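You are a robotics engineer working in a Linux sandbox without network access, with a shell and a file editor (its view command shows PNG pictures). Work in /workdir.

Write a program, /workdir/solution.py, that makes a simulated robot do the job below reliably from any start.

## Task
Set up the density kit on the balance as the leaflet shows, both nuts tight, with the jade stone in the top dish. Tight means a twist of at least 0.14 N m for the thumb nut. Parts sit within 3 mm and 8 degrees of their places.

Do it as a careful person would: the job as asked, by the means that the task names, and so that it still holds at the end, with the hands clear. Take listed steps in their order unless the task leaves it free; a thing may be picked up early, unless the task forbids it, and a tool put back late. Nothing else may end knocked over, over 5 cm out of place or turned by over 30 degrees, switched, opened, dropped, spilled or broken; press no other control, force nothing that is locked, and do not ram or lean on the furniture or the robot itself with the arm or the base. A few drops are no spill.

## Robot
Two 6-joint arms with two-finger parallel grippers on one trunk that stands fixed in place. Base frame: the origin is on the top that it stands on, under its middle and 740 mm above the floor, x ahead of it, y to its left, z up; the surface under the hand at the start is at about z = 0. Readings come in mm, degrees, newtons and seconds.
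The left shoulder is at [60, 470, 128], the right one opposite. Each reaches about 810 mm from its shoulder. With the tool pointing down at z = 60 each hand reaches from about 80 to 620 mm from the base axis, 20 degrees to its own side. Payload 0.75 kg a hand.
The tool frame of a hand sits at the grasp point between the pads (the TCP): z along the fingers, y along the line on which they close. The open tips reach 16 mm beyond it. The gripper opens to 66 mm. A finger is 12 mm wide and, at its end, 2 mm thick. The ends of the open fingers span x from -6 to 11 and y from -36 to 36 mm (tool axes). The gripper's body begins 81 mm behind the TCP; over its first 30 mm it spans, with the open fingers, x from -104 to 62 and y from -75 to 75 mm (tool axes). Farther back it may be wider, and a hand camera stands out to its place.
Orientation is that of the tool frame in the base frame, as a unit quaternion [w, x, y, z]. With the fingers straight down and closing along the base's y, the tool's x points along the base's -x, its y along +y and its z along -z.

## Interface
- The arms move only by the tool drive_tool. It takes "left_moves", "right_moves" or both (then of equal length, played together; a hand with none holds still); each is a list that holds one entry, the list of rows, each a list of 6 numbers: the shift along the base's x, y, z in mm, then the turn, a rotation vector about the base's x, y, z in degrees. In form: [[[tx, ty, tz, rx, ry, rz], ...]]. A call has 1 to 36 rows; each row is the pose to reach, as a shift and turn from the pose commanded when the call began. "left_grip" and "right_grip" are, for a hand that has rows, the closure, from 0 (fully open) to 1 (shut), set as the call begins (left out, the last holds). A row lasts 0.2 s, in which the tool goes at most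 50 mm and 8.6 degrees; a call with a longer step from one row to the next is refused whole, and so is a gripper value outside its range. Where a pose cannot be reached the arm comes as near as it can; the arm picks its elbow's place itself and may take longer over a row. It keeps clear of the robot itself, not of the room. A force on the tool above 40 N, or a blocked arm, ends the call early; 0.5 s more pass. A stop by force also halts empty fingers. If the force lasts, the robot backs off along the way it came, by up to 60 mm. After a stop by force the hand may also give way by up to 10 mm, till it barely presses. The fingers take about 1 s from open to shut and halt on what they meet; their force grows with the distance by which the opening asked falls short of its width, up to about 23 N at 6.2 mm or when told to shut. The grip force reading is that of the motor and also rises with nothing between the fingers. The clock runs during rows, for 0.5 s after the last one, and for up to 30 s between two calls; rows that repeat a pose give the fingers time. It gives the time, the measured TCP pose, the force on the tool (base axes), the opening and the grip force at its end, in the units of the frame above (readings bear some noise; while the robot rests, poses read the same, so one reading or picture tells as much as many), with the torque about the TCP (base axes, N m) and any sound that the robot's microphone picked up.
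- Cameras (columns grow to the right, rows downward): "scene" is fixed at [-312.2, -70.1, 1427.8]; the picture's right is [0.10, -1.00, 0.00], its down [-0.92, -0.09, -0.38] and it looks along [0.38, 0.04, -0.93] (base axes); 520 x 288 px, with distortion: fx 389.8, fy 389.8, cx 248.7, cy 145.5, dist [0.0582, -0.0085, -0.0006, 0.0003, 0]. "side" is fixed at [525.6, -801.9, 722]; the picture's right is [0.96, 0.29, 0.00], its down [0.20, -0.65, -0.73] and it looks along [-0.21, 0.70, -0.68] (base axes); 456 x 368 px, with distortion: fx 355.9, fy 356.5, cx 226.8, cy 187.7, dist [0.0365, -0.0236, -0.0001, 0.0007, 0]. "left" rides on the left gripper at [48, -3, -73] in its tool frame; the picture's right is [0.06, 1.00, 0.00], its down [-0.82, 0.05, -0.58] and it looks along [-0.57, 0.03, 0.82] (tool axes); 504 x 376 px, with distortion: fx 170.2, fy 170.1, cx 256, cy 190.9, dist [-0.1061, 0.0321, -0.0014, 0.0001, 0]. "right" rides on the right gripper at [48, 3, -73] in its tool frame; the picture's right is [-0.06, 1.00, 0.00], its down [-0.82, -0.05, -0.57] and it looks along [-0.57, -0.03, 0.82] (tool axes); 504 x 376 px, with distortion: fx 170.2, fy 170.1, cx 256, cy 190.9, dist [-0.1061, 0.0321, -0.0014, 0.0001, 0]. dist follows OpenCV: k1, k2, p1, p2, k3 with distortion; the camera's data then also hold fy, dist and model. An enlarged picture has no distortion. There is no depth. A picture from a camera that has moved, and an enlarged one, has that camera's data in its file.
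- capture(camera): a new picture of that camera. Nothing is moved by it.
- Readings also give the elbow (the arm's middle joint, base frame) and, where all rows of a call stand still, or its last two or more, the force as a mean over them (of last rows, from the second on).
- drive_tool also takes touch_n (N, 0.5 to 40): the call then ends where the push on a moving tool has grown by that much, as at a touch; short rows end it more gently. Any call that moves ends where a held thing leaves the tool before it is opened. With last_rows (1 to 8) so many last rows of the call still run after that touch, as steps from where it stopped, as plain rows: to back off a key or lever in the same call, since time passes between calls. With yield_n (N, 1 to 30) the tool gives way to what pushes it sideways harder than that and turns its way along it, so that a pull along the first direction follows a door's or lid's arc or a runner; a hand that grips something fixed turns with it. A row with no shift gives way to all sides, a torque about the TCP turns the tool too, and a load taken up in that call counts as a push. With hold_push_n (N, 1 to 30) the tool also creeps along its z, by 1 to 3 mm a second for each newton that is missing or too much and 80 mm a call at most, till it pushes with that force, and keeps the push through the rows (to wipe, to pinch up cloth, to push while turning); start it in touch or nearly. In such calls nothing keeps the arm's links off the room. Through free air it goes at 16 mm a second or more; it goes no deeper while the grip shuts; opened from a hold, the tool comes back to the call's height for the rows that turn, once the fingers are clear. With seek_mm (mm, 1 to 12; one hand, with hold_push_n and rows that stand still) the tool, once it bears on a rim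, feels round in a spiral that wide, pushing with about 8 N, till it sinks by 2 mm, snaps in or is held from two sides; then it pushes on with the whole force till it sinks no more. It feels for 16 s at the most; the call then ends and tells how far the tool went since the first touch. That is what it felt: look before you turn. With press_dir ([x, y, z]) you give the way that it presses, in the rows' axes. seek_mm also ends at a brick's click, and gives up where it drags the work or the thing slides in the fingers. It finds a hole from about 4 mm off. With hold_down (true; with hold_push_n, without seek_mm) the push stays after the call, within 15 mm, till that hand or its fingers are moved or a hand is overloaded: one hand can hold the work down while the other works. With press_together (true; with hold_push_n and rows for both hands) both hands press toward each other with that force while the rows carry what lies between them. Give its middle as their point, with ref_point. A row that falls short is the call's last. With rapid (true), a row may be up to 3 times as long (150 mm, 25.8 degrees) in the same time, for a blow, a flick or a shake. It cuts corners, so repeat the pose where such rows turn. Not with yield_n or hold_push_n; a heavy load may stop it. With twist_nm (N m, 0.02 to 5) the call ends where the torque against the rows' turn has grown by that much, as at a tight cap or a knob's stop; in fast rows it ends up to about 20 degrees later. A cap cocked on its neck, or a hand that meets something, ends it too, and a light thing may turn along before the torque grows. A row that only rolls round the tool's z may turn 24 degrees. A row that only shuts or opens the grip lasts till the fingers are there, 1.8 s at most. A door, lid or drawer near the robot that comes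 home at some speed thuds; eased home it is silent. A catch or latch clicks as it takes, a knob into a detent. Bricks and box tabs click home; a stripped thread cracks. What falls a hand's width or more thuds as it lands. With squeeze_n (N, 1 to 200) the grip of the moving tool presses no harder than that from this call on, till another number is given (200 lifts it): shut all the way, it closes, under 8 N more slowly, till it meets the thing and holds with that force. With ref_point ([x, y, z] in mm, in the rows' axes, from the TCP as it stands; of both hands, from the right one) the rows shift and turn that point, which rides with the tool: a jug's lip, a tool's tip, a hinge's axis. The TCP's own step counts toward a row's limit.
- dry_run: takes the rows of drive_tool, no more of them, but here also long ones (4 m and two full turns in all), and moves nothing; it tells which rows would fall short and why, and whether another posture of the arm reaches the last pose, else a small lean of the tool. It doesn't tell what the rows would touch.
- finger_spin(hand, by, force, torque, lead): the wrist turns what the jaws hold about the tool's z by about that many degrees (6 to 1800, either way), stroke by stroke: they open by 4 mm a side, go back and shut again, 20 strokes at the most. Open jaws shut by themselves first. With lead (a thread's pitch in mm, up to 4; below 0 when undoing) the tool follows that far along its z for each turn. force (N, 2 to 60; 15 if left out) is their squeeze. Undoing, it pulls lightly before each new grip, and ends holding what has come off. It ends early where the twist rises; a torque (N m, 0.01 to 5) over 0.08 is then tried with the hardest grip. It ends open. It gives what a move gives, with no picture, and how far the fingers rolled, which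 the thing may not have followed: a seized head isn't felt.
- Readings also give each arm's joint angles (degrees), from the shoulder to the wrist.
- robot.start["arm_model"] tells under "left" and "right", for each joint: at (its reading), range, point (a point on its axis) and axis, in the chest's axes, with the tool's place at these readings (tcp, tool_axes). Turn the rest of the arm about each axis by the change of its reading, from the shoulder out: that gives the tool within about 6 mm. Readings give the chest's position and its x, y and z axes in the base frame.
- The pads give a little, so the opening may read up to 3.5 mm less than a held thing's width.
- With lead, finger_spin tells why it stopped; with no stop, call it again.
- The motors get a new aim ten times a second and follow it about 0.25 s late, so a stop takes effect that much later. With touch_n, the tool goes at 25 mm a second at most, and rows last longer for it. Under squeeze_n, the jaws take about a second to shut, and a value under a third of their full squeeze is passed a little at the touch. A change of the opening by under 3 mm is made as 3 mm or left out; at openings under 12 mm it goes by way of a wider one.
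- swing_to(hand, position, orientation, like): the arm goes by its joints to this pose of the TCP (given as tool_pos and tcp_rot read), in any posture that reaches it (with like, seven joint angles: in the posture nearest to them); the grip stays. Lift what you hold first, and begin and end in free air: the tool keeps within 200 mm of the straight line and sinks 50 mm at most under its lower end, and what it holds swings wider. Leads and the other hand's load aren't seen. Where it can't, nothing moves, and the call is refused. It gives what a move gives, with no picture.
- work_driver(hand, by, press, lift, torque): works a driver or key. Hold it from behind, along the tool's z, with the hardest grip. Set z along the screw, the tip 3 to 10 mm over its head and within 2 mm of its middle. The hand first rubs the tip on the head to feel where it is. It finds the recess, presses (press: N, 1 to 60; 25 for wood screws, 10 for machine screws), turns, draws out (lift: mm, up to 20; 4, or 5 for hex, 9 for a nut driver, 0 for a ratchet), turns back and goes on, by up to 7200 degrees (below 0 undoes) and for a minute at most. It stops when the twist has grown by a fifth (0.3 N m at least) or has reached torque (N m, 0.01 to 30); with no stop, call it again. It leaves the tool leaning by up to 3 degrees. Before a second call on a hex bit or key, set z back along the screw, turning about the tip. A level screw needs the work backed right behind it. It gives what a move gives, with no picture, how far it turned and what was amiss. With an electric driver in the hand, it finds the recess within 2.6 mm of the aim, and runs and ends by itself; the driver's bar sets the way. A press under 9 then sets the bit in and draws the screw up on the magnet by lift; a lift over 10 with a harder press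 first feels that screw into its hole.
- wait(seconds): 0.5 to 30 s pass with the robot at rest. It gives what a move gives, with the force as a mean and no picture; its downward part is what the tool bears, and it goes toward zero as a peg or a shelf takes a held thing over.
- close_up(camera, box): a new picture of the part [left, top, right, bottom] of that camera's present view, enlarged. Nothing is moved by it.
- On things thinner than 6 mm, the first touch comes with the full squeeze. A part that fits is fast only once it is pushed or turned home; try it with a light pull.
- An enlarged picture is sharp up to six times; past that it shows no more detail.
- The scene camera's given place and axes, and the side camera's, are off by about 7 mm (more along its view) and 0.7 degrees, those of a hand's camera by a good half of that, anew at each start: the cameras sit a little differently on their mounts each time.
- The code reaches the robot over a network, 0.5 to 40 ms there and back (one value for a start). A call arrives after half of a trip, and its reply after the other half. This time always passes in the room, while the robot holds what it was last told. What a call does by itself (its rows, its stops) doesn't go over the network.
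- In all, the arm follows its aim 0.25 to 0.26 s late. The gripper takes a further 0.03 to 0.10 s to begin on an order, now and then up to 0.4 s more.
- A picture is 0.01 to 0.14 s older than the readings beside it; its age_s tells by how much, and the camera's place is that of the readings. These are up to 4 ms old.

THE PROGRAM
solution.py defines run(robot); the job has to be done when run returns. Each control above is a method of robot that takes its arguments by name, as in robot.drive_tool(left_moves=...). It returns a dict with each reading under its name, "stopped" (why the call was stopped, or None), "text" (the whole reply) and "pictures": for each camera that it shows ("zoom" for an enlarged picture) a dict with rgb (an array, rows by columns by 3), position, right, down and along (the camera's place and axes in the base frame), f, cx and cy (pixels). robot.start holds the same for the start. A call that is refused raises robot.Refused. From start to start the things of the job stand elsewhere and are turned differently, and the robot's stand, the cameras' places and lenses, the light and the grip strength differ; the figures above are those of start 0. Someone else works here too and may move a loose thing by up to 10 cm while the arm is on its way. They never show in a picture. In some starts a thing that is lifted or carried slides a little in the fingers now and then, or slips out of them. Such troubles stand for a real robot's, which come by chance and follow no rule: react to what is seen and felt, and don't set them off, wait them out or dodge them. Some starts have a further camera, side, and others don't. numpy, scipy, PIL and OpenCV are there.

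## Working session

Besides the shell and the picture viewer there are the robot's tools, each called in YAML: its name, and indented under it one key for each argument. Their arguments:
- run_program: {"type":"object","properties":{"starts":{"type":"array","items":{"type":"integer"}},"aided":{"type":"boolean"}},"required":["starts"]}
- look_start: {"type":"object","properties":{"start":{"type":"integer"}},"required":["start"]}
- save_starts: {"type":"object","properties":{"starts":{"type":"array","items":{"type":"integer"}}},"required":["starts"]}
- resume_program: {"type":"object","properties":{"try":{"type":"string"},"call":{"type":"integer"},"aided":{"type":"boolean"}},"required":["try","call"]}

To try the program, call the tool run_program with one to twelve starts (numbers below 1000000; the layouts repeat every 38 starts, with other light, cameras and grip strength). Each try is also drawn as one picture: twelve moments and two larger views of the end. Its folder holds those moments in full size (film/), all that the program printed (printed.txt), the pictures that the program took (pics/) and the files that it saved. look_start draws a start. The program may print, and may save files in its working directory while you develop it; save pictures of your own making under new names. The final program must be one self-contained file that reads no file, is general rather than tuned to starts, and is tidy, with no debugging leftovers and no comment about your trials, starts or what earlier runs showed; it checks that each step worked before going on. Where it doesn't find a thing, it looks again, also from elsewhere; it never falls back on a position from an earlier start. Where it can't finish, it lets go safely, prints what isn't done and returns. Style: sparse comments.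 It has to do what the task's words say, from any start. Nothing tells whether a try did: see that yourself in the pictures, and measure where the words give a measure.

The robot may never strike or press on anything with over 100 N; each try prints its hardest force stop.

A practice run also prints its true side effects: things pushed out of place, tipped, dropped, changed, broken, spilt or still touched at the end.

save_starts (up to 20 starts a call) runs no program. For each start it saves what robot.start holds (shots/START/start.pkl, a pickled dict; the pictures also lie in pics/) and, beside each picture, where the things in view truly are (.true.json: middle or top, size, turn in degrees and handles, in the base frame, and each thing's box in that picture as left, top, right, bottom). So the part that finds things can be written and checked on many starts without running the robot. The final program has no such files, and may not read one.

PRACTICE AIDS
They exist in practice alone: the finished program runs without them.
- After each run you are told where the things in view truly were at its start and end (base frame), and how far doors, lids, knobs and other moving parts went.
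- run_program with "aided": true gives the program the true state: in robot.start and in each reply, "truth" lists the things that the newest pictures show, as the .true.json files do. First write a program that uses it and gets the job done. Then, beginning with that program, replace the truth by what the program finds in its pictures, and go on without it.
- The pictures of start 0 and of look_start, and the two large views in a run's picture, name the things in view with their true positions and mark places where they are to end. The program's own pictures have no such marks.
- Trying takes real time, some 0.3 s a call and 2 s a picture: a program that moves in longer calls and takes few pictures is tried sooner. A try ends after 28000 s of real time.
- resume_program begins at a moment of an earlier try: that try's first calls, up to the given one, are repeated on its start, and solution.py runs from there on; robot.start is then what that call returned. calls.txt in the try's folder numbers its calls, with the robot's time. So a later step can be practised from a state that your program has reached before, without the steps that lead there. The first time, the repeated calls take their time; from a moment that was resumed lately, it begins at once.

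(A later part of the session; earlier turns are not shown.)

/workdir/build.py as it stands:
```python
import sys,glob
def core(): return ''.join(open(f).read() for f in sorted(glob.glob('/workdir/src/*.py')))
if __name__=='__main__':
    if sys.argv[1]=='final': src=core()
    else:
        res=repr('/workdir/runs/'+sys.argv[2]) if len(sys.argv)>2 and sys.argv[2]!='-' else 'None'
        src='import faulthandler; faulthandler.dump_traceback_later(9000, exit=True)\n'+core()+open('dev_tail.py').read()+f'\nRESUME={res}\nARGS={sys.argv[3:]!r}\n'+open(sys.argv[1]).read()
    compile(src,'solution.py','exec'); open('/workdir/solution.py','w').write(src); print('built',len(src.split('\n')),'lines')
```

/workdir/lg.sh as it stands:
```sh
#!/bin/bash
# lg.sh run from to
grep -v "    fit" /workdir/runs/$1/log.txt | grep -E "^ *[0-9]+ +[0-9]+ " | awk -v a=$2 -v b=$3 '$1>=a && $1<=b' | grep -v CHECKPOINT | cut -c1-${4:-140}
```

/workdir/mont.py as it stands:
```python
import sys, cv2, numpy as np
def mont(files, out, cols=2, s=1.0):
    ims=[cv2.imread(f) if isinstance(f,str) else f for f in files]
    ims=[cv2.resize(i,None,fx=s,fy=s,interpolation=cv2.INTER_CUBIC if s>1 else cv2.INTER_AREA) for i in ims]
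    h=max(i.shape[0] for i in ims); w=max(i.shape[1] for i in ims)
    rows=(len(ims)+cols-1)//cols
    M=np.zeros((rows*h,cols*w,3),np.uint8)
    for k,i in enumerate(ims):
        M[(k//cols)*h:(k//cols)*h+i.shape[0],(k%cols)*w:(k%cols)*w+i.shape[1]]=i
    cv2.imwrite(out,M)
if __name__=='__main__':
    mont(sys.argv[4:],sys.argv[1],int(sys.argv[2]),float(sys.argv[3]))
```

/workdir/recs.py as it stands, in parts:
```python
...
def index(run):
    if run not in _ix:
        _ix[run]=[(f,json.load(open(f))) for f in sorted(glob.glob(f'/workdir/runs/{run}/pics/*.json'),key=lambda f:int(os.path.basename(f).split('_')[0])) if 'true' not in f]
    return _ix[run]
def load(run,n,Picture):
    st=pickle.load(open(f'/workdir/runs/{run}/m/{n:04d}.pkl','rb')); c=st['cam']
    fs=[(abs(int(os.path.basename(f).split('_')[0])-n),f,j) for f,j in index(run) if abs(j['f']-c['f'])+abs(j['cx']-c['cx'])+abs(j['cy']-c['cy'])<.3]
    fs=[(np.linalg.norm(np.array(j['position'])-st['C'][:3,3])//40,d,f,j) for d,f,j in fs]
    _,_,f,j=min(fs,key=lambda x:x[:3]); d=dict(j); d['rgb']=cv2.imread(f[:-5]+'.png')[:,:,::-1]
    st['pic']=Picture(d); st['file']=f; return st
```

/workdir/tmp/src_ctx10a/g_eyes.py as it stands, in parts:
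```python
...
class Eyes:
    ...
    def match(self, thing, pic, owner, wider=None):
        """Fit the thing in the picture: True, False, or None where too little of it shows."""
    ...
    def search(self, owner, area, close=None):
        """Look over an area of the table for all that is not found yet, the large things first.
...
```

```bash
cd /workdir && cat > tmp/raw.py <<'E'
import pickle,numpy as np,sys
np.set_printoptions(precision=1,suppress=True,linewidth=220)
C=pickle.load(open('/workdir/runs/%s/calls.pkl'%sys.argv[1],'rb'))
for n,nm,k,r in C:
    if int(sys.argv[2])<=n<=int(sys.argv[3]) and nm=='drive_tool':
        s='left' if 'left_moves' in k else 'right'; R=np.array(k[s+'_moves'][0])
        extra=[l for l in r['text'].split('\n') if not l.startswith(('clock','left','right','chest'))]
        print(n,s[0],len(R),'first',R[0][:3],'last',R[-1],'pos',r[s+'_tool_pos'],'q',np.array(r[s+'_joint angles'])[[0,1,3,4,5,6]],'F',r[s+'_force'],k.get(s+'_grip',''),' '.join(extra)[:int(sys.argv[4]) if len(sys.argv)>4 else 150])
E
python3 tmp/raw.py 032_start9 696 716; python3 tmp/raw.py 032_start9 752 764; echo; python3 tmp/raw.py 032_start14 477 492;  python3 tmp/raw.py 032_start14 535 558
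```

```text
696 r 9 first [ 4.9  1.4 10. ] last [ 5.2  2.9 58.6  1.3 -1.8 -0.2] pos [327.2, -283.9, 65.3] q [ 25.4  -6.7 134.8  26.8  36.5 -71.8] F [1.2, -0.5, -5.2]  
698 r 22 first [-1.8 -0.6 -3.1] last [ 37.8 296.  176.7  -0.7   1.5  28. ] pos [371.4, 13.3, 245.1] q [ 51.4  37.4  33.7  16.8  91.  -51. ] F [-8.4, -11.9, -8.4]  
701 r 5 first [-0.1 -2.4 -1.5] last [  4.3  -0.9 -17.4  -0.5   0.3  -0.3] pos [373.5, 15.4, 231.4] q [ 51.4  37.8  35.6  16.8  89.4 -51.6] F [2.2, 3.4, 3.9]  
702 r 10 first [ 3.9 -3.1  6.4] last [-5.6 -2.6 23.9  2.  -1.5  0.4] pos [375.4, 15.3, 231.9] q [ 51.3  38.4  34.4  16.8  90.1 -51.3] F [11.7, 13.0, 6.7]  
704 r 10 first [  8.2  -1.5 -12.4] last [-1.2 -1.1  1.7  0.4 -0.8  0.2] pos [373.3, 14.3, 234.7] q [ 51.4  36.5  37.3  16.5  88.2 -52.1] F [12.4, 14.0, 6.6]  
706 r 10 first [ 10.3  -1.  -13.5] last [ 0.8 -0.6  0.6 -0.1  0.1  0. ] pos [373.6, 14.6, 234.3] q [ 51.4  36.9  36.8  16.8  88.6 -52. ] F [11.2, 13.7, 5.8]  
708 r 10 first [  7.4   1.2 -12.9] last [ 1.2 -0.5  0.2 -0.3 -0.  -0. ] pos [373.9, 13.1, 234.8] q [ 51.3  36.7  37.1  16.5  88.6 -52.2] F [12.1, 13.3, 6.3]  
710 r 10 first [  6.5   1.9 -12.8] last [ 0.3  0.2  0.4 -0.1  0.  -0.1] pos [375.3, 13.4, 234.8] q [ 51.2  37.3  35.9  16.6  89.2 -52. ] F [11.3, 13.3, 6.7]  
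712 r 10 first [  6.2   2.1 -12.9] last [-0.1  0.4  0.3 -0.1 -0.   0. ] pos [375.0, 14.1, 234.1] q [ 51.3  37.8  35.   16.4  89.9 -51.8] F [11.2, 13.3, 5.7]  
714 r 10 first [  6.1   1.8 -13.2] last [-0.2  0.1  0.1 -0.1  0.1  0. ] pos [374.4, 13.3, 235.6] q [ 51.2  37.8  34.8  16.7  90.2 -51.8] F [3.9, 4.2, -0.4]  
716 r 10 first [  6.4   2.1 -13. ] last [ 0.1  0.4  0.4 -0.1 -0.1 -0.1] pos [376.2, 14.2, 237.3] q [ 51.3  38.4  33.4  16.3  90.6 -51.6] F [11.5, 13.0, 5.7]  
752 r 10 first [  5.7   4.1 -13.1] last [-0.6  2.5  0.6 -0.   0.1 -0.1] pos [376.0, 16.0, 238.6] q [ 51.4  39.8  30.4  16.3  92.4 -50.9] F [6.7, 7.6, 2.8]  
755 r 10 first [ 0.4 -0.6  5.1] last [ -3.6  -3.5  28.2   2.8   2.2 -29.3] pos [372.1, 14.4, 266.6] q [ 55.2  32.   39.2   5.8  84.3 -20.4] F [5.1, 5.8, 0.6]  
758 r 10 first [ 2.2  0.1 -3.3] last [  3.   -1.  -24.9  -0.1   0.4  -0.2] pos [373.4, 12.6, 241.5] q [ 54.9  29.9  47.6   6.   78.5 -20.8] F [8.0, 12.7, 5.8]  
759 r 10 first [  7.4   1.9 -19.5] last [-2.3  1.9 -3.2  0.1 -0.   0.3] pos [372.3, 12.8, 239.9] q [ 55.1  29.4  48.9   6.   77.5 -20.8] F [8.8, 13.9, 6.0]  
761 r 10 first [  9.7   1.3 -20.5] last [ 0.3  1.5 -7.8 -0.2 -0.1  0. ] pos [371.8, 14.0, 233.0] q [ 55.3  29.3  50.3   5.8  76.3 -20.8] F [8.4, 12.0, 4.1]  
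763 r 4 first [  3.7   1.8 -17.5] last [  5.4   2.6 -29.5  -2.2   1.5  -0.3] pos [372.2, 14.1, 224.7] q [ 55.2  29.3  52.    5.8  75.  -20.9] F [1.9, 2.6, 2.8]  

477 l 9 first [ 0.4 -3.6  7.9] last [ 0.8 -3.  55.5 -2.1 -0.   0.3] pos [101.7, 212.4, 104.7] q [ 89.2 -14.  130.3 -12.3  63.1  93.8] F [-0.6, -3.7, -2.3]  
479 l 36 first [-0.1  0.9 -6.3] last [ 201.3 -270.3   53.9    3.1   -2.9  -61.9] pos [302.1, -60.0, 158.3] q [66.1 43.4 37.2 -2.  88.6  3.1] F [-4.7, 11.3, -3.7]  
482 l 6 first [-2.1 -0.2  2.1] last [ -3.2  -2.8 -19.2   0.5   0.5  -0.4] pos [301.3, -62.3, 142.1] q [66.2 43.5 40.1 -1.9 85.9  3. ] F [0.8, -1.8, 1.9]  
483 l 10 first [-4.3 -2.3  6.9] last [ 2.3  2.8 27.  -2.5 -1.3  0.3] pos [301.6, -62.0, 144.8] q [66.2 43.6 39.3 -1.9 86.6  2.9] F [4.0, -9.2, 0.6]  
485 l 10 first [ -6.2  -5.4 -22.5] last [ 0.5 -0.5 -5.9 -0.2 -0.1  0.1] pos [302.2, -62.0, 137.9] q [66.2 43.2 41.5 -1.9 84.6  3.3] F [6.7, -14.5, 2.7]  
487 l 10 first [ -7.1  -4.9 -16.7] last [-0.4 -0.  -0.   0.1  0.  -0. ] pos [301.5, -62.4, 138.2] q [66.2 43.2 41.4 -1.9 84.7  3.3] F [5.0, -13.4, 1.7]  
489 l 10 first [ -6.7  -4.3 -16.7] last [-0.   0.6 -0.   0.   0.  -0. ] pos [301.5, -61.9, 137.3] q [66.2 43.  41.9 -1.9 84.4  3.2] F [6.5, -14.8, 1.7]  
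491 l 10 first [ -6.8  -4.7 -16.8] last [-0.1  0.2 -0.2  0.   0.1  0. ] pos [301.6, -61.8, 136.9] q [66.2 42.9 42.1 -1.9 84.2  3.1] F [6.2, -14.3, 2.4]  
535 l 9 first [ -1.8  -3.2 -14.5] last [-3.1 -6.2  1.8  2.1  1.2 -0.1] pos [300.8, -63.6, 161.3] q [66.2 45.6 32.5 -1.6 91.6  2.9] F [-5.2, 12.5, -5.0]  
538 l 4 first [1.5 1.5 4.4] last [ 2.8  2.3 -2.9  0.5 -0.   0.2] pos [301.2, -63.1, 162.2] q [66.2 45.7 32.1 -1.7 92.   2.9] F [0.1, -1.1, 2.5]  
541 l 9 first [-1.9  0.6 24.8] last [-1.3  0.6 11.9 -2.7 -1.  -0.2] pos [301.4, -63.8, 148.3] q [66.2 44.7 36.7 -1.6 88.3  2.9] F [5.7, -14.8, 3.2]  
542 l 10 first [ -5.7  -5.1 -22.2] last [ 0.9  0.1 -1.5 -0.1 -0.3  0.1] pos [301.3, -62.9, 146.8] q [66.3 43.8 38.6 -2.  86.9  3. ] F [6.7, -14.3, 2.3]  
544 l 10 first [ -6.7  -4.8 -27.2] last [  0.   -0.  -10.4   0.2   0.2  -0.2] pos [300.9, -63.2, 136.2] q [66.2 43.6 41.  -1.5 85.   2.7] F [6.8, -14.7, 2.6]  
546 l 10 first [ -6.6  -4.2 -17.1] last [ 0.1  0.6 -0.3  0.2  0.1 -0. ] pos [301.6, -61.6, 137.8] q [66.  43.6 40.6 -1.4 85.6  2.5] F [6.4, -13.8, 2.1]  
548 l 10 first [ -6.8  -5.4 -16.8] last [-0.1 -0.6  0.   0.  -0.   0. ] pos [301.3, -63.3, 136.4] q [66.2 43.9 40.3 -1.5 85.5  2.6] F [6.2, -14.6, 1.5]  
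550 l 10 first [ -6.7  -4.3 -16.8] last [ 0.1  0.6  0.  -0.  -0.  -0. ] pos [301.6, -62.4, 136.2] q [66.1 44.  40.2 -1.5 85.8  2.6] F [5.9, -14.5, 2.5]  
552 l 10 first [ -7.   -4.6 -17. ] last [-0.3  0.2 -0.2  0.   0.   0. ] pos [301.5, -62.1, 136.7] q [66.1 43.7 40.7 -1.5 85.4  2.6] F [6.1, -14.1, 3.2]  
554 l 10 first [ -7.4  -4.8 -17. ] last [-0.6 -0.  -0.2  0.   0.   0. ] pos [301.4, -62.2, 135.3] q [66.2 43.7 40.9 -1.7 85.2  2.7] F [6.8, -14.8, 2.2]  
556 l 3 first [-1.2 -2.  -2.9] last [-2.9 -1.6 -2.8 -0.2  0.2 -0.2] pos [300.2, -62.3, 133.1] q [66.3 43.6 41.6 -1.6 84.7  2.7] F [6.0, -14.0, 2.6]  
557 l 3 first [  1.9  -0.7 -20.1] last [  2.3   0.  -29.6   2.7   1.    0.3] pos [300.2, -62.2, 133.0] q [66.2 43.6 41.6 -1.5 84.7  2.6] F [-1.2, 1.4, 6.9]  
```

```bash
cd /workdir && cat > tmp/taps.py <<'E'
import re,sys,glob,numpy as np
gate=dict(collar=22.5,frame=11,weight=11,bridge=5,beaker=6,post=16,thermometer=68,bar=22,nut=7.2,hanger=102,dish=7,jade=3)
rows=[]
for d in sorted(glob.glob('/workdir/runs/%s_*'%sys.argv[1])):
    cur=None
    for l in open(d+'/log.txt'):
        m=re.match(r" *(\d+) +\d+ insert (\w+) (\w+) q \[(.*)\]",l)
        if m: cur=[m[3],d.split('start')[1],m[2][0],int(float(m[4].split()[2])),int(m[1]),[]]; rows.append(cur)
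        m=re.search(r"see_seat> miss \[(.*?)\] h (\S+) .* F \[(.*)\]",l)
        if m and cur: cur[5].append('%.0f:%.0f'%(float(m[2])-gate[cur[0]],float(m[3].split(',')[2])))
        if 'sink>' in l and cur: cur[5][-1]='S'+cur[5][-1]
for r in sorted(rows,key=lambda r:list(gate).index(r[0])):
    if r[0]!='jade': print(r[0][:5],r[1],r[2],'e%d'%r[3],'@%d'%r[4],' '.join(r[5][2:][:int(sys.argv[2])]))
E
python3 tmp/taps.py 032 16
```

```text
colla 13 r e85 @108 3:2 -4:3 S-23:10
colla 14 r e91 @45 3:4 -4:3 S-23:6
colla 15 r e64 @53 0:2 -3:3 S-22:5
colla 17 r e73 @58 5:2 -3:3 S-23:9
colla 19 r e91 @54 4:3 -4:3 S-23:3
colla 3 r e87 @59 4:3 -3:4 S-23:6
colla 4 r e64 @61 1:3 1:2 -4:3 S-23:4
colla 8 r e99 @77 3:3 -5:3 S-22:4
colla 9 l e90 @47 -0:1 3:3 4:3 -4:3 S-22:0
frame 13 l e57 @137 2:0 -8:1 S-11:7
frame 14 l e59 @74 4:2 2:1 5:2 5:2 -4:1 S-11:0
frame 15 l e57 @82 0:1 -7:1 S-11:1
frame 17 l e78 @88 -1:2 4:2 3:2 -6:2 S-11:2
frame 19 l e55 @83 -2:1 -3:1 S-11:3
frame 3 l e65 @88 -0:1 -6:2 S-11:-0
frame 4 l e58 @92 2:2 -2:2 S-11:0
frame 8 l e59 @106 -0:1 -7:0 S-11:-3
frame 9 l e71 @81 1:0 4:3 1:1 -6:1 S-12:10
weigh 13 l e94 @846 1:2 3:3 -2:3 -2:2 S-10:4
weigh 13 r e117 @878 2:2 2:3 -1:3 -1:4 -1:3 -0:4 -0:6 -1:5 -0:8 0:7 -1:6 -0:7 -4:2 S-11:4
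weigh 14 l e103 @355 2:3 -3:2 S-12:2
weigh 14 r e124 @392 4:4 -2:4 -1:3 -1:3 -1:3 -2:5 -0:7 -0:7 -1:6 -0:8 -1:6 0:6 -0:8 -0:9 -5:4 S-11:3
weigh 15 l e82 @124 3:3 -1:2 0:4 -0:2 0:4 -0:3 -0:2 -5:2 S-12:2
weigh 15 l e62 @172 3:2 -0:2 -0:4 -1:3 0:4 -2:4 -2:5 0:4 -1:4 0:5 0:5 0:5 -1:3 -3:2 S-11:3
weigh 15 r e99 @224 5:3 -1:3 -1:3 -1:3 -4:3 S-10:4
weigh 17 l e119 @120 2:2 -2:4 0:4 -4:3 S-11:3
weigh 17 r e115 @151 4:3 -5:3 S-12:2
weigh 19 l e72 @427 5:2 -1:3 -3:2 S-10:3
weigh 19 r e121 @486 3:2 -4:3 S-10:3
weigh 3 r e100 @116 2:2 -2:2 0:5 0:3 -2:3 -2:4 -1:5 0:6 -1:5 -0:6 0:6 0:7 -1:6 -3:4 S-11:3
weigh 3 r e46 @199 4:3 -4:2 S-7:3 -10:3
weigh 4 l e62 @120 -0:2 -0:3 -7:2 S-9:0 -11:2
weigh 4 l e55 @174 1:1 -5:2 S-11:1
weigh 8 r e118 @133 3:3 -1:3 -1:4 -1:5 -2:5 -1:6 -1:6 0:6 -0:7 -0:6 -4:3 S-11:2
weigh 8 r e53 @231 4:2 -4:1 S-11:2
weigh 9 l e112 @114 4:2 -0:3 -3:4 S-11:2
weigh 9 r e91 @145 2:3 -1:3 0:4 0:3 -8:3 S-12:-1
bridg 13 r e83 @956 2:3 3:2 2:1 0:2 -2:12 -1:12 2:2 -4:2 S-6:1
bridg 14 l e60 @446 -1:1 -3:4 S-4:0
bridg 15 r e67 @277 1:1 2:0 -2:12 2:1 -5:0
bridg 17 l e83 @180 1:2 -1:15 4:1 -4:2 S-7:1
bridg 19 r e91 @514 2:1 2:2 -2:14 S-6:2
bridg 3 l e68 @239 1:2 -4:1 S-6:3
bridg 4 l e66 @232 3:2 -5:1
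bridg 8 l e67 @291 1:1 2:2 2:2 -1:13 -1:10 -0:9 4:1 -1:9 -0:6 -1:4 2:1 -2:12 -1:7 -4:1 S-5:1
bridg 9 l e77 @180 -1:5 2:0 2:0 -4:3 S-5:2
beake 13 r e64 @2517 5:2 -4:2 S-6:7
beake 14 l e44 @478 7:1 0:3 0:2 -0:2 -1:2 1:2 0:2 -0:2 -0:3 -0:3 1:2 -0:2 -0:2 0:2 -0:2 -1:3
beake 14 l e42 @537 8:2 -2:3 -0:2 -2:2 -2:2 -1:3 -3:2 S-5:7
beake 15 r e45 @1548 6:3 3:2 -5:3
beake 17 l e63 @275 3:2 -4:4 S-5:2
beake 19 r e71 @2042 4:2 -5:3 S-6:9
beake 3 r e67 @1047 3:3 -4:2 S-5:3
beake 4 r e56 @1237 4:3 -6:8
beake 8 r e74 @1567 4:3 -5:7
beake 9 l e54 @311 4:2 -6:3
post 13 l e56 @2564 3:3 -4:2 S-16:7
post 14 l e54 @594 6:2 -1:1 4:2 2:3 -6:2 S-13:4 -13:12 -13:4
post 15 l e50 @1593 5:7 -6:3 S-10:6 -11:13 -11:11
post 17 r e61 @320 0:3 2:15 5:3 4:2 2:15 1:3 -5:3 S-15:5
post 19 r e87 @2085 3:2 -4:2 S-15:11
post 3 r e94 @1166 3:3 -3:3 S-16:9
post 4 r e84 @1647 6:3 4:3 -3:4 S-14:8 -14:13 -14:13
post 8 l e58 @1758 4:2 -7:4 S-14:2 -15:7
post 9 l e69 @448 0:3 -2:10 S-2:6 -1:15 -6:3 S-14:10 -15:12 S-15:2
therm 13 r e83 @2595 4:3 4:4 2:5 5:4 -5:2 S-68:8
therm 14 r e90 @637 6:3 1:7 0:6 0:6 0:6 0:5 1:8 4:4 -5:3 S-68:9
therm 15 r e79 @1628 4:4 -2:4 1:4 -1:3 -4:3 S-68:7
therm 17 r e74 @360 3:4 -4:4 3:6 5:4 -0:6 -2:6 S-68:7
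therm 19 r e89 @2115 3:2 -5:3 6:4 1:7 0:6 0:6 0:7 2:7 2:4 1:3 -6:3 S-68:11
therm 3 r e89 @1196 4:3 -4:2 4:4 3:4 -0:5 -0:6 -0:7 -0:5 1:6 3:4 -3:4 S-68:7
therm 4 r e81 @1689 4:4 -3:4 S-67:1
therm 8 r e75 @1790 3:5 -4:4 S-68:12
therm 9 r e73 @488 8:4 -3:4 S-67:4
bar 13 l e54 @2632 6:4 -5:3 S-22:3
bar 14 l e54 @682 3:4 0:5 4:2 0:4 -2:4 S-22:6
bar 15 l e50 @1667 2:1 -2:4 S-22:3
bar 17 l e68 @399 3:3 -6:2 S-22:10
bar 19 l e60 @2182 3:4 -4:3 S-22:3
bar 3 r e84 @1401 2:3 -4:3 S-22:4
bar 4 r e63 @1857 6:3 0:6 0:4 0:6 5:4 -3:3 S-22:4
bar 8 r e82 @1950 3:3 -6:4 S-22:9
bar 9 l e59 @537 6:4 -5:4 S-22:4
nut 13 r e53 @2690 5:1 -4:4 S-7:4
nut 13 r e66 @2828 2:4 -4:4 S-7:4
nut 14 r e46 @717 6:6 -2:5 -2:5 S-7:2
nut 14 r e69 @894 4:3 -4:2 S-8:8
nut 15 l e48 @1736 3:5 -1:4 -1:4 -3:3 S-7:3
nut 15 r e43 @1938 3:5 -5:6 S-7:5
nut 17 l e59 @453 6:4 -3:4 S-7:6
nut 17 r e53 @570 2:4 -6:4 S-7:6
nut 19 r e51 @2228 5:4 -5:4 S-8:12
nut 19 r e73 @2377 3:2 -3:3 S-7:4
nut 3 r e63 @1442 3:4 -4:4 S-7:4
nut 3 r e45 @1553 4:6 -4:6 S-8:5
nut 4 r e54 @1942 4:1 -4:3 S-7:5
nut 4 r e59 @2038 3:3 -2:3 S-8:7
nut 8 r e76 @1978 4:4 -3:3 S-7:6
nut 8 r e53 @2104 4:5 -0:8 3:4 -4:4 S-7:4
nut 9 l e55 @585 5:2 5:3 0:8 -6:3 S-7:11
nut 9 r e42 @697 3:7 5:7 5:6 5:6 4:7 3:6 5:-0 6:6 6:-3 5:6 5:6 5:6 4:4 5:6 5:2 4:6
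nut 9 r e50 @754 4:6 -2:4 S-10:3
hange 13 r e87 @2938 4:6 3:5 -4:5 S-101:10
hange 14 r e94 @1025 3:5 -3:4 S-101:12
hange 15 r e83 @2081 3:4 -5:5 S-101:6
hange 17 r e78 @702 -10:5 2:6 -4:5 S-101:-2
hange 19 r e93 @2476 3:4 -4:4 S-102:2
hange 3 r e90 @1696 2:5 -6:5 S-102:11
hange 4 r e83 @2192 4:5 -7:5 S-102:11
hange 8 r e92 @2270 3:4 -4:5 S-101:-0
hange 9 r e81 @980 4:5 2:4 -5:4 S-101:-1
dish 13 r e74 @2973 4:4 -3:4 S-7:3
dish 14 r e81 @1057 1:4 -5:3 S-7:3
dish 15 r e69 @2126 4:4 -4:3 S-7:5
dish 17 r e62 @802 7:4 -6:5 S-7:2
dish 19 r e66 @2541 8:3 1:4 1:4 1:3 1:4 1:4 2:4 1:3 1:3 1:4 1:4 2:4 1:4 1:4 1:3 1:4
dish 19 r e67 @2600 10:3 -7:4
dish 3 r e76 @1728 3:3 -4:3 S-7:6
dish 4 r e68 @2224 2:3 -3:3 S-7:4
dish 8 r e100 @2303 3:2 -5:4 S-6:6
dish 9 r e65 @1028 3:2 -2:2 -7:7
```

```bash
cd /workdir && cat > tmp/taps2.py <<'E'
import re,sys,glob,numpy as np
for d in sorted(glob.glob('/workdir/runs/%s_*'%sys.argv[1])):
    cur=None; rows=[]
    for l in open(d+'/log.txt'):
        m=re.match(r" *(\d+) +\d+ insert (\w+) (\w+) q \[(.*)\]",l)
        if m: cur=[m[3],d.split('start')[1],m[2][0],int(m[1]),[]]; rows.append(cur)
        m=re.search(r"see_seat> miss \[(.*?)\] h (\S+) yaw \S+ tilt (\S+) .* F \[(.*)\]",l)
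        if m and cur: x,y=map(float,m[1].split()); cur[4].append('(%.1f,%.1f|%.0f t%.0f)'%(x,y,float(m[2]),float(m[3])))
        m=re.search(r"confirm> \w+ \[(.*)\]",l)
        if m and cur: cur[4].append('=> '+' '.join(m[1].split()[:3]))
    for r in rows:
        if r[0]==sys.argv[2]: print(r[1],r[2],'@%d'%r[3],' '.join(r[4][3:]))
E
python3 tmp/taps2.py 032 weight; ./lg.sh 032_start15 120 172 130
```

```text
13 l @846 (0.6,-0.9|14 t0) (0.8,-0.3|10 t2) (0.8,-0.0|9 t1) (0.9,-0.1|1 t0) => -1.4 0.4 -1.6
13 r @878 (-0.5,-0.1|13 t0) (0.6,0.0|10 t2) (0.2,0.1|10 t2) (0.3,-0.4|10 t2) (-0.2,0.3|11 t2) (-0.3,-2.0|11 t1) (0.2,-0.4|10 t0) (-0.9,1.2|11 t1) (-1.7,-1.4|11 t2) (0.5,0.5|10 t1) (-0.9,-0.1|11 t0) (1.0,0.1|7 t1) (1.3,0.1|-0 t0) => 0.4 0.1 -0.2
14 l @355 (0.3,-0.3|8 t0) (0.1,-0.1|-1 t0) => 0.2 -0. -1.7
14 r @392 (1.0,0.4|9 t2) (0.3,0.1|10 t2) (0.5,0.4|10 t1) (0.1,-0.0|10 t2) (0.9,-0.3|9 t0) (-1.6,-1.9|11 t0) (-0.6,-1.2|11 t0) (0.3,0.1|10 t0) (-0.9,-0.7|11 t0) (0.6,0.3|10 t1) (-2.7,0.3|11 t0) (-1.8,1.4|11 t0) (-1.6,1.5|11 t1) (1.0,0.0|6 t2) (1.0,0.0|-0 t1) => 1.9 -0.1 -0.9
15 l @124 (0.6,-0.7|10 t2) (-0.4,-1.7|11 t2) (-1.8,0.5|11 t2) (0.6,2.3|11 t1) (-0.9,1.3|11 t3) (0.2,1.4|11 t2) (1.4,-0.1|6 t0) (1.4,0.2|-0 t1)
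15 l @172 (0.4,-0.6|11 t3) (-1.0,0.0|11 t0) (0.9,0.2|10 t0) (-0.4,1.2|11 t0) (1.2,0.3|9 t0) (1.2,0.3|10 t0) (-1.9,0.4|11 t0) (1.2,-0.8|10 t1) (-0.9,-0.7|11 t0) (-1.9,0.2|11 t0) (-1.6,0.3|11 t1) (1.4,-0.2|10 t1) (1.4,0.0|8 t1) (1.5,-0.1|-0 t0) => -1.9 1.1 -0.9
15 r @224 (0.5,0.0|10 t1) (0.4,0.3|10 t2) (0.1,-0.1|10 t1) (0.8,0.3|7 t1) (1.0,0.4|0 t0) => 1.4 0.2 -0.7
17 l @120 (1.3,-0.2|9 t3) (-0.3,-1.2|11 t1) (0.9,0.1|7 t0) (1.1,0.1|0 t0) => -2.3 0. -0.9
17 r @151 (1.0,-0.3|6 t0) (1.7,0.2|-1 t0) => 2.6 -0. -2.3
19 l @427 (0.1,0.5|10 t2) (0.5,-0.0|8 t0) (0.5,-0.1|1 t0) => -0.1 0.3 -0.7
19 r @486 (1.0,0.1|7 t0) (0.9,-0.1|0 t0) => 1.6 0.1 -1.5
3 r @116 (0.9,0.1|10 t2) (-0.6,1.8|11 t2) (-1.8,-0.2|11 t1) (1.0,-0.4|9 t1) (0.6,0.0|10 t0) (0.3,0.1|10 t0) (-1.3,-0.1|11 t0) (0.7,0.2|10 t1) (-0.2,-0.1|10 t0) (-1.4,-1.0|11 t0) (-0.1,-1.8|11 t0) (0.9,0.2|10 t1) (1.1,0.1|8 t1) (1.2,-0.2|0 t1) => -2. 0.5 -0.7
3 r @199 (1.0,0.0|7 t0) (1.6,0.2|4 t2) (1.5,0.2|0 t0) => 1.4 -1. -2.2
4 l @120 (-0.2,-0.6|11 t3) (0.9,0.3|4 t2) (1.1,0.1|2 t1) (1.9,0.6|-0 t0) => -1. 1.9 -1.4
4 l @174 (1.0,-0.5|6 t0) (1.3,-0.2|-0 t0) => 0.5 0.4 -0.2
8 r @133 (0.7,0.2|10 t2) (0.8,0.7|10 t2) (0.1,0.5|10 t0) (0.7,-0.1|10 t0) (0.3,-0.0|10 t0) (-0.0,-0.6|10 t1) (-1.8,-0.5|11 t0) (-1.1,0.7|11 t0) (-0.2,-1.1|11 t2) (0.6,-0.4|7 t2) (0.9,-0.6|-0 t1) => -2. 0.3 -1.2
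8 r @231 (0.3,-0.3|7 t1) (0.0,0.7|-0 t1) => 0.4 0.1 -0.2
9 l @114 (0.0,0.2|11 t3) (0.7,-0.2|8 t0) (0.9,0.1|-0 t0) => -1. 0.2 -1.
9 r @145 (0.9,0.5|10 t2) (-0.8,1.9|11 t3) (-1.2,-1.4|11 t1) (0.9,0.2|4 t3) (1.7,-0.3|-0 t0) => 2. -0.2 -1.7
 121   303 settle> True [-0.4  -1.54  0.11 -0.17  0.13  0.06]
 121   303 close_on [-1.25  0.03  0.92  0.03 -0.2  -0.1 ]
 122   304 close_on> width 22.6
 124   309 insert left weight q [-39.  31.  82. -43.  49.  77.]
 126   325     CATCH UP weight 0.44 -> 0.51 n47 [-0.1   0.05 -0.05  0.24  1.33  0.02]
 126   325 see_seat> miss [0.02 0.93] h 30.5 yaw 0.0 tilt 1.7 sd [1.2 0.3 0.6] F [-7.1, 5.3, -0.2]
 127   328 see_seat> miss [-0.23  0.93] h 29.6 yaw -0.0 tilt 0.4 sd [0.6 0.2 0.3] F [-7.1, 5.3, -0.2]
 130   336 see_seat> miss [ 0.56 -0.72] h 14.1 yaw 0.0 tilt 0.4 sd [0.4 0.1 0.2] F [1.0, -1.6, 2.7]
 132   343     CATCH UP frame 0.42 -> 0.61 n164 [-0.08  0.23 -0.04 -0.12  2.08  0.52]
 132   343 see_seat> miss [ 0.56 -0.72] h 9.9 yaw -0.0 tilt 2.0 sd [0.4 0.1 0.2] F [1.9, -2.5, 2.2]
 134   350     CATCH UP frame 0.51 -> 0.59 n161 [-0.17 -0.09  0.25  0.17  1.7  -0.81]
 134   350 see_seat> miss [-0.42 -1.69] h 11.2 yaw 0.0 tilt 1.5 sd [0.4 0.1 0.2] F [0.6, -0.4, 3.6]
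 136   358     CATCH UP frame 0.47 -> 0.60 n145 [ 0.54 -0.1  -0.04 -0.34 -1.84  0.17]
 136   358 see_seat> miss [-1.75  0.45] h 10.7 yaw -0.0 tilt 1.8 sd [0.4 0.1 0.2] F [-1.8, 0.5, 1.9]
 138   366     CATCH UP frame 0.57 -> 0.65 n162 [-0.5   0.02 -0.01  0.03  1.77 -0.22]
 138   366 see_seat> miss [0.64 2.27] h 11.0 yaw 0.0 tilt 1.4 sd [0.4 0.1 0.2] F [0.9, -0.2, 3.6]
 140   374     CATCH UP frame 0.43 -> 0.63 n142 [ 0.67 -0.13  0.1  -0.1  -2.88  0.17]
 140   375 see_seat> miss [-0.95  1.33] h 10.8 yaw -0.0 tilt 2.9 sd [0.4 0.1 0.2] F [1.2, -0.7, 3.0]
 142   382     CATCH UP frame 0.41 -> 0.65 n165 [-0.45  0.25 -0.11  0.16  2.22 -0.26]
 142   382 see_seat> miss [0.25 1.44] h 10.8 yaw 0.0 tilt 2.3 sd [0.4 0.1 0.2] F [0.6, -1.4, 2.0]
 144   390 see_seat> miss [ 1.42 -0.14] h 5.9 yaw -0.0 tilt 0.0 sd [0.4 0.1 0.2] F [1.1, -0.4, 1.6]
 146   396 see_seat> miss [1.45 0.24] h -0.5 yaw 0.0 tilt 0.6 sd [0.3 0.1 0.2] F [-0.3, -2.5, 2.3]
 146   396 sink> -0.5
 151   407 see_kit> frame [-0.26 -0.2  -0.11  0.22 -2.33 -0.26]
 151   407     CATCH UP weight 0.57 -> 0.74 n88 [ 3.02  0.2  -3.14  0.06 -0.24  0.  ]
 154   421 see_kit> frame [ 0.06 -0.17 -0.15  0.02 -2.93 -0.14]
 154   422     CATCH UP weight 0.59 -> 0.70 n76 [-2.37  3.05  1.12 -0.79 -0.02 -0.  ]
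 156   432 see_kit> frame [ 0.15 -0.15 -0.15  0.34 -3.01 -0.24]
 156   432     CATCH UP weight 0.55 -> 0.72 n80 [ 2.79 -4.42 -1.8   0.91  0.22  0.  ]
 158   440 see_kit> frame [ 0.27 -0.14 -0.14  0.24 -3.29 -0.07]
 158   440     CATCH UP weight 0.51 -> 0.69 n73 [-1.12  3.56  0.28 -1.76  0.45  0.03]
 158   440 TROUBLE Trouble('the weight is not in its place') confirm<mount<advance
 160   444 === STEP (2, 'weight') clock 251.4
 160   445 pick left weight tilt 53 q [-33.  48.  59. -55.  80. 104.]
 163   453     CATCH UP weight 0.60 -> 0.70 n102 [ 1.78 -2.91  1.33  0.95  0.8   0.01]
 165   456 settle> True [-0.46 -2.22  4.78 -0.19  0.21 -0.02]
 169   463 settle> True [-0.71  0.12 -0.84  0.14 -0.03 -0.29]
 169   463 close_on [ 0.45 -0.65  0.73  0.26  0.12  0.14]
 170   466 close_on> width 22.6
 172   470 insert left weight q [-33.  46.  62. -54.  77. 106.]
```

```bash
cd /workdir && cat recs.py off.py | head -60; sed -n 1,80p dev.py; ls runs/032_start15/pics | sed -n 100,112p
```

```text
"""Pictures of a dev run with the fits made in them."""
import json,glob,pickle,os,numpy as np,cv2
_ix={}
def index(run):
    if run not in _ix:
        _ix[run]=[(f,json.load(open(f))) for f in sorted(glob.glob(f'/workdir/runs/{run}/pics/*.json'),key=lambda f:int(os.path.basename(f).split('_')[0])) if 'true' not in f]
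    return _ix[run]
def load(run,n,Picture):
    st=pickle.load(open(f'/workdir/runs/{run}/m/{n:04d}.pkl','rb')); c=st['cam']
    fs=[(abs(int(os.path.basename(f).split('_')[0])-n),f,j) for f,j in index(run) if abs(j['f']-c['f'])+abs(j['cx']-c['cx'])+abs(j['cy']-c['cy'])<.3]
    fs=[(np.linalg.norm(np.array(j['position'])-st['C'][:3,3])//40,d,f,j) for d,f,j in fs]
    _,_,f,j=min(fs,key=lambda x:x[:3]); d=dict(j); d['rgb']=cv2.imread(f[:-5]+'.png')[:,:,::-1]
    st['pic']=Picture(d); st['file']=f; return st
import os; os.environ.setdefault('OMP_NUM_THREADS','1'); os.environ.setdefault('OPENBLAS_NUM_THREADS','1')
import build as _b
exec(compile(_b.core()+open('/workdir/dev_tail.py').read(),'core','exec'))
from mont import mont
from truth import truth
import pickle,glob,sys,os,time
for _f in ['a_kin','b_vision']: exec(open(f'/workdir/src/{_f}.py').read())
from mont import mont
np.set_printoptions(precision=2,suppress=True,linewidth=190)
def shots(run): return [e for e in pickle.load(open(f'/workdir/runs/{run}/log.pkl','rb'))['log'] if e['kind']=='shot']
def draw(pic,os_,txt='',s=2,crop=None,gain=1.0):
    im=cv2.resize(cv2.cvtColor(pic.rgb,cv2.COLOR_RGB2BGR),None,fx=s,fy=s,interpolation=cv2.INTER_CUBIC)
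    if gain!=1: im=np.clip(im*float(gain),0,255).astype(np.uint8)
    for k,o in enumerate(os_):
        for u in o.u: cv2.circle(im,tuple(int(round(a)) for a in ((u+.5)*s-.5)*8),6,[(0,0,255),(0,255,0),(255,255,0),(255,0,255),(0,255,255)][k%5],-1,cv2.LINE_AA,3)
    cv2.putText(im,str(txt),(4,16),0,0.55,(0,255,255),1,cv2.LINE_AA)
    return im
def ray(pic,u):
    K=np.array([[pic.f[0],0,pic.c[0]],[0,pic.f[1],pic.c[1]],[0,0,1]])
    v=cv2.undistortPointsIter(np.array(u,float).reshape(-1,1,2),K,pic.dist,None,None,(3,100,1e-8)).reshape(-1,2)
    return np.c_[v,np.ones(len(v))]
MOUNT={'left':None}
def finger_shape(s=1):
    # rough finger, inner face at y=0, outward is +y*s
    F=Shape()
    F.hull([(x,s*y,z) for x,y,z in [(-7,-1,17),(7,-1,17),(-7,4,17),(7,4,17),(-16,-1,-75),(16,-1,-75),(-16,45,-50),(24,45,-50),(-16,45,-85),(24,45,-85)]],w=0)
    return F
FS={1:finger_shape(1),-1:finger_shape(-1)}
def toolpose(e): return from_quat(e['r'][e['h']+'_tool_pos'],e['r'][e['h']+'_tcp_rot'])
def fingers_cam(e,pic):
    Tc=inv(pic.given)@toolpose(e); w=e['r'][e['h']+'_grip_width']
    return [(FS[s],Tc@shift(y=s*w/2)) for s in(1,-1)]
def arm_cov(e,Tobj,sp=6,sr=3):
    A=adjoint(inv(Tobj)@toolpose(e)); return A@spread(sp,sp,sp,sr,sr,sr)@A.T
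class Rec(Shape):
    counts=None;log=None
    def count(s,l):
        if Rec.counts is not None: return Rec.counts.pop(0)
        n=Shape.count(s,l); Rec.log.append(n); return n
def build(fn,P,counts=None):
    Rec.counts=None if counts is None else list(counts); Rec.log=[]
    s=fn(SimpleNamespace(**P),Rec); return s,Rec.log
def fit_dims(fn,P,free,V,iters=(3,2,1.3,1,.8,.7),sig=2.0,verbose=True):
    """V: list of dict(views=[(pic,others)],T=pose in cam,cov)"""
    P=dict(P); P0=dict(P)
    for s in iters:
        sh,cn=build(fn,P); alt=[build(fn,{**P,k:P[k]+0.02},cn)[0] for k in free]
        n=len(free); N=n+6*len(V); rows=[]; info=np.zeros((N,N)); mean=np.zeros(N)
        info[:n,:n]=np.eye(n)/sig**2; mean[:n]=[P0[k]-P[k] for k in free]
        for i,v in enumerate(V):
            T=v['T']; v.setdefault('T0',T); sl=slice(n+6*i,n+6*i+6)
            info[sl,sl]=np.linalg.inv(v['cov']); mean[sl]=untwist(inv(T)@v['T0'])
            for pic,oth in v['views']:
                o=outline(pic,sh,T,oth,3)
                if len(o.w)<3: continue
                J=np.zeros((len(o.w),N)); J[:,sl]=pixel_rates(pic,T,o); eye=inv(T)[:3,3]
                for k,a in enumerate(alt): J[:,k]=((pic.project(apply(T,a.edges(eye)[o.index,:3]))-o.u)*o.n).sum(1)/0.02
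                rows.append((J,*edges_near(pic,o,np.ceil(2.2*s+1)),o.w/(1+np.bincount(o.edge)[o.edge]/25)))
        J,at,sure,w=(np.concatenate(c) for c in zip(*rows))
        x,H,tot,tg=solve_edges(J,at,sure,w,info,mean,[s,s,.8*s,.8*s])
        for k,key in enumerate(free): P[key]+=x[k]
        for i,v in enumerate(V): v['T']=v['T']@twist(x[n+6*i:n+6*i+6])
    sd=np.sqrt(np.diag(np.linalg.inv(H+info)))
    ww=tot/(tot+.25)
    if verbose: print(' '.join(f'{k}={P[k]:.2f}({sd[i]:.2f})' for i,k in enumerate(free)),'rms %.2f match %.2f'%(np.sqrt((ww*(tg-J@x)**2).sum()/ww.sum()),ww.mean()))
    return P
def show(fn,P,V,out='tmp/a.png',cols=3,s=1.2,which=-1,gain=1.2):
    sh=build(fn,P)[0]
    mont([draw(v['views'][which][0],[outline(v['views'][which][0],sh,v['T'],v['views'][which][1],5)],v.get('tag',''),s,gain=gain) for v in V],out,cols,1)
def start_views(S,ids,fn,P,Tw,zoom=True,sp=6,sr=3,extra=()):
    sh=build(fn,P)[0]; V=[]
    for i in ids:
        e=S[i]; pic=Picture(e['pic']); oth=fingers_cam(e,pic); T0=inv(pic.given)@Tw; cov=arm_cov(e,Tw,sp,sr)
        views=[(pic,oth)]
        if zoom and i+1<len(S) and S[i+1]['box'] is not None: views.append((Picture(S[i+1]['pic']),oth))
        f=fit([(pic,np.eye(4),oth)],[(sh,np.eye(4))]+list(extra),T0,cov,8)
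        print(i,'%.2f'%f.score,end='; ')
        V.append(dict(views=views,T=f.T,cov=cov,tag=i,e=e))
    print(); return V
1059_zoom.png
105_zoom.json
105_zoom.png
1061_zoom.json
1061_zoom.png
1065_zoom.json
1065_zoom.png
1067_zoom.json
1067_zoom.png
107_zoom.json
107_zoom.png
110_zoom.json
110_zoom.png
```

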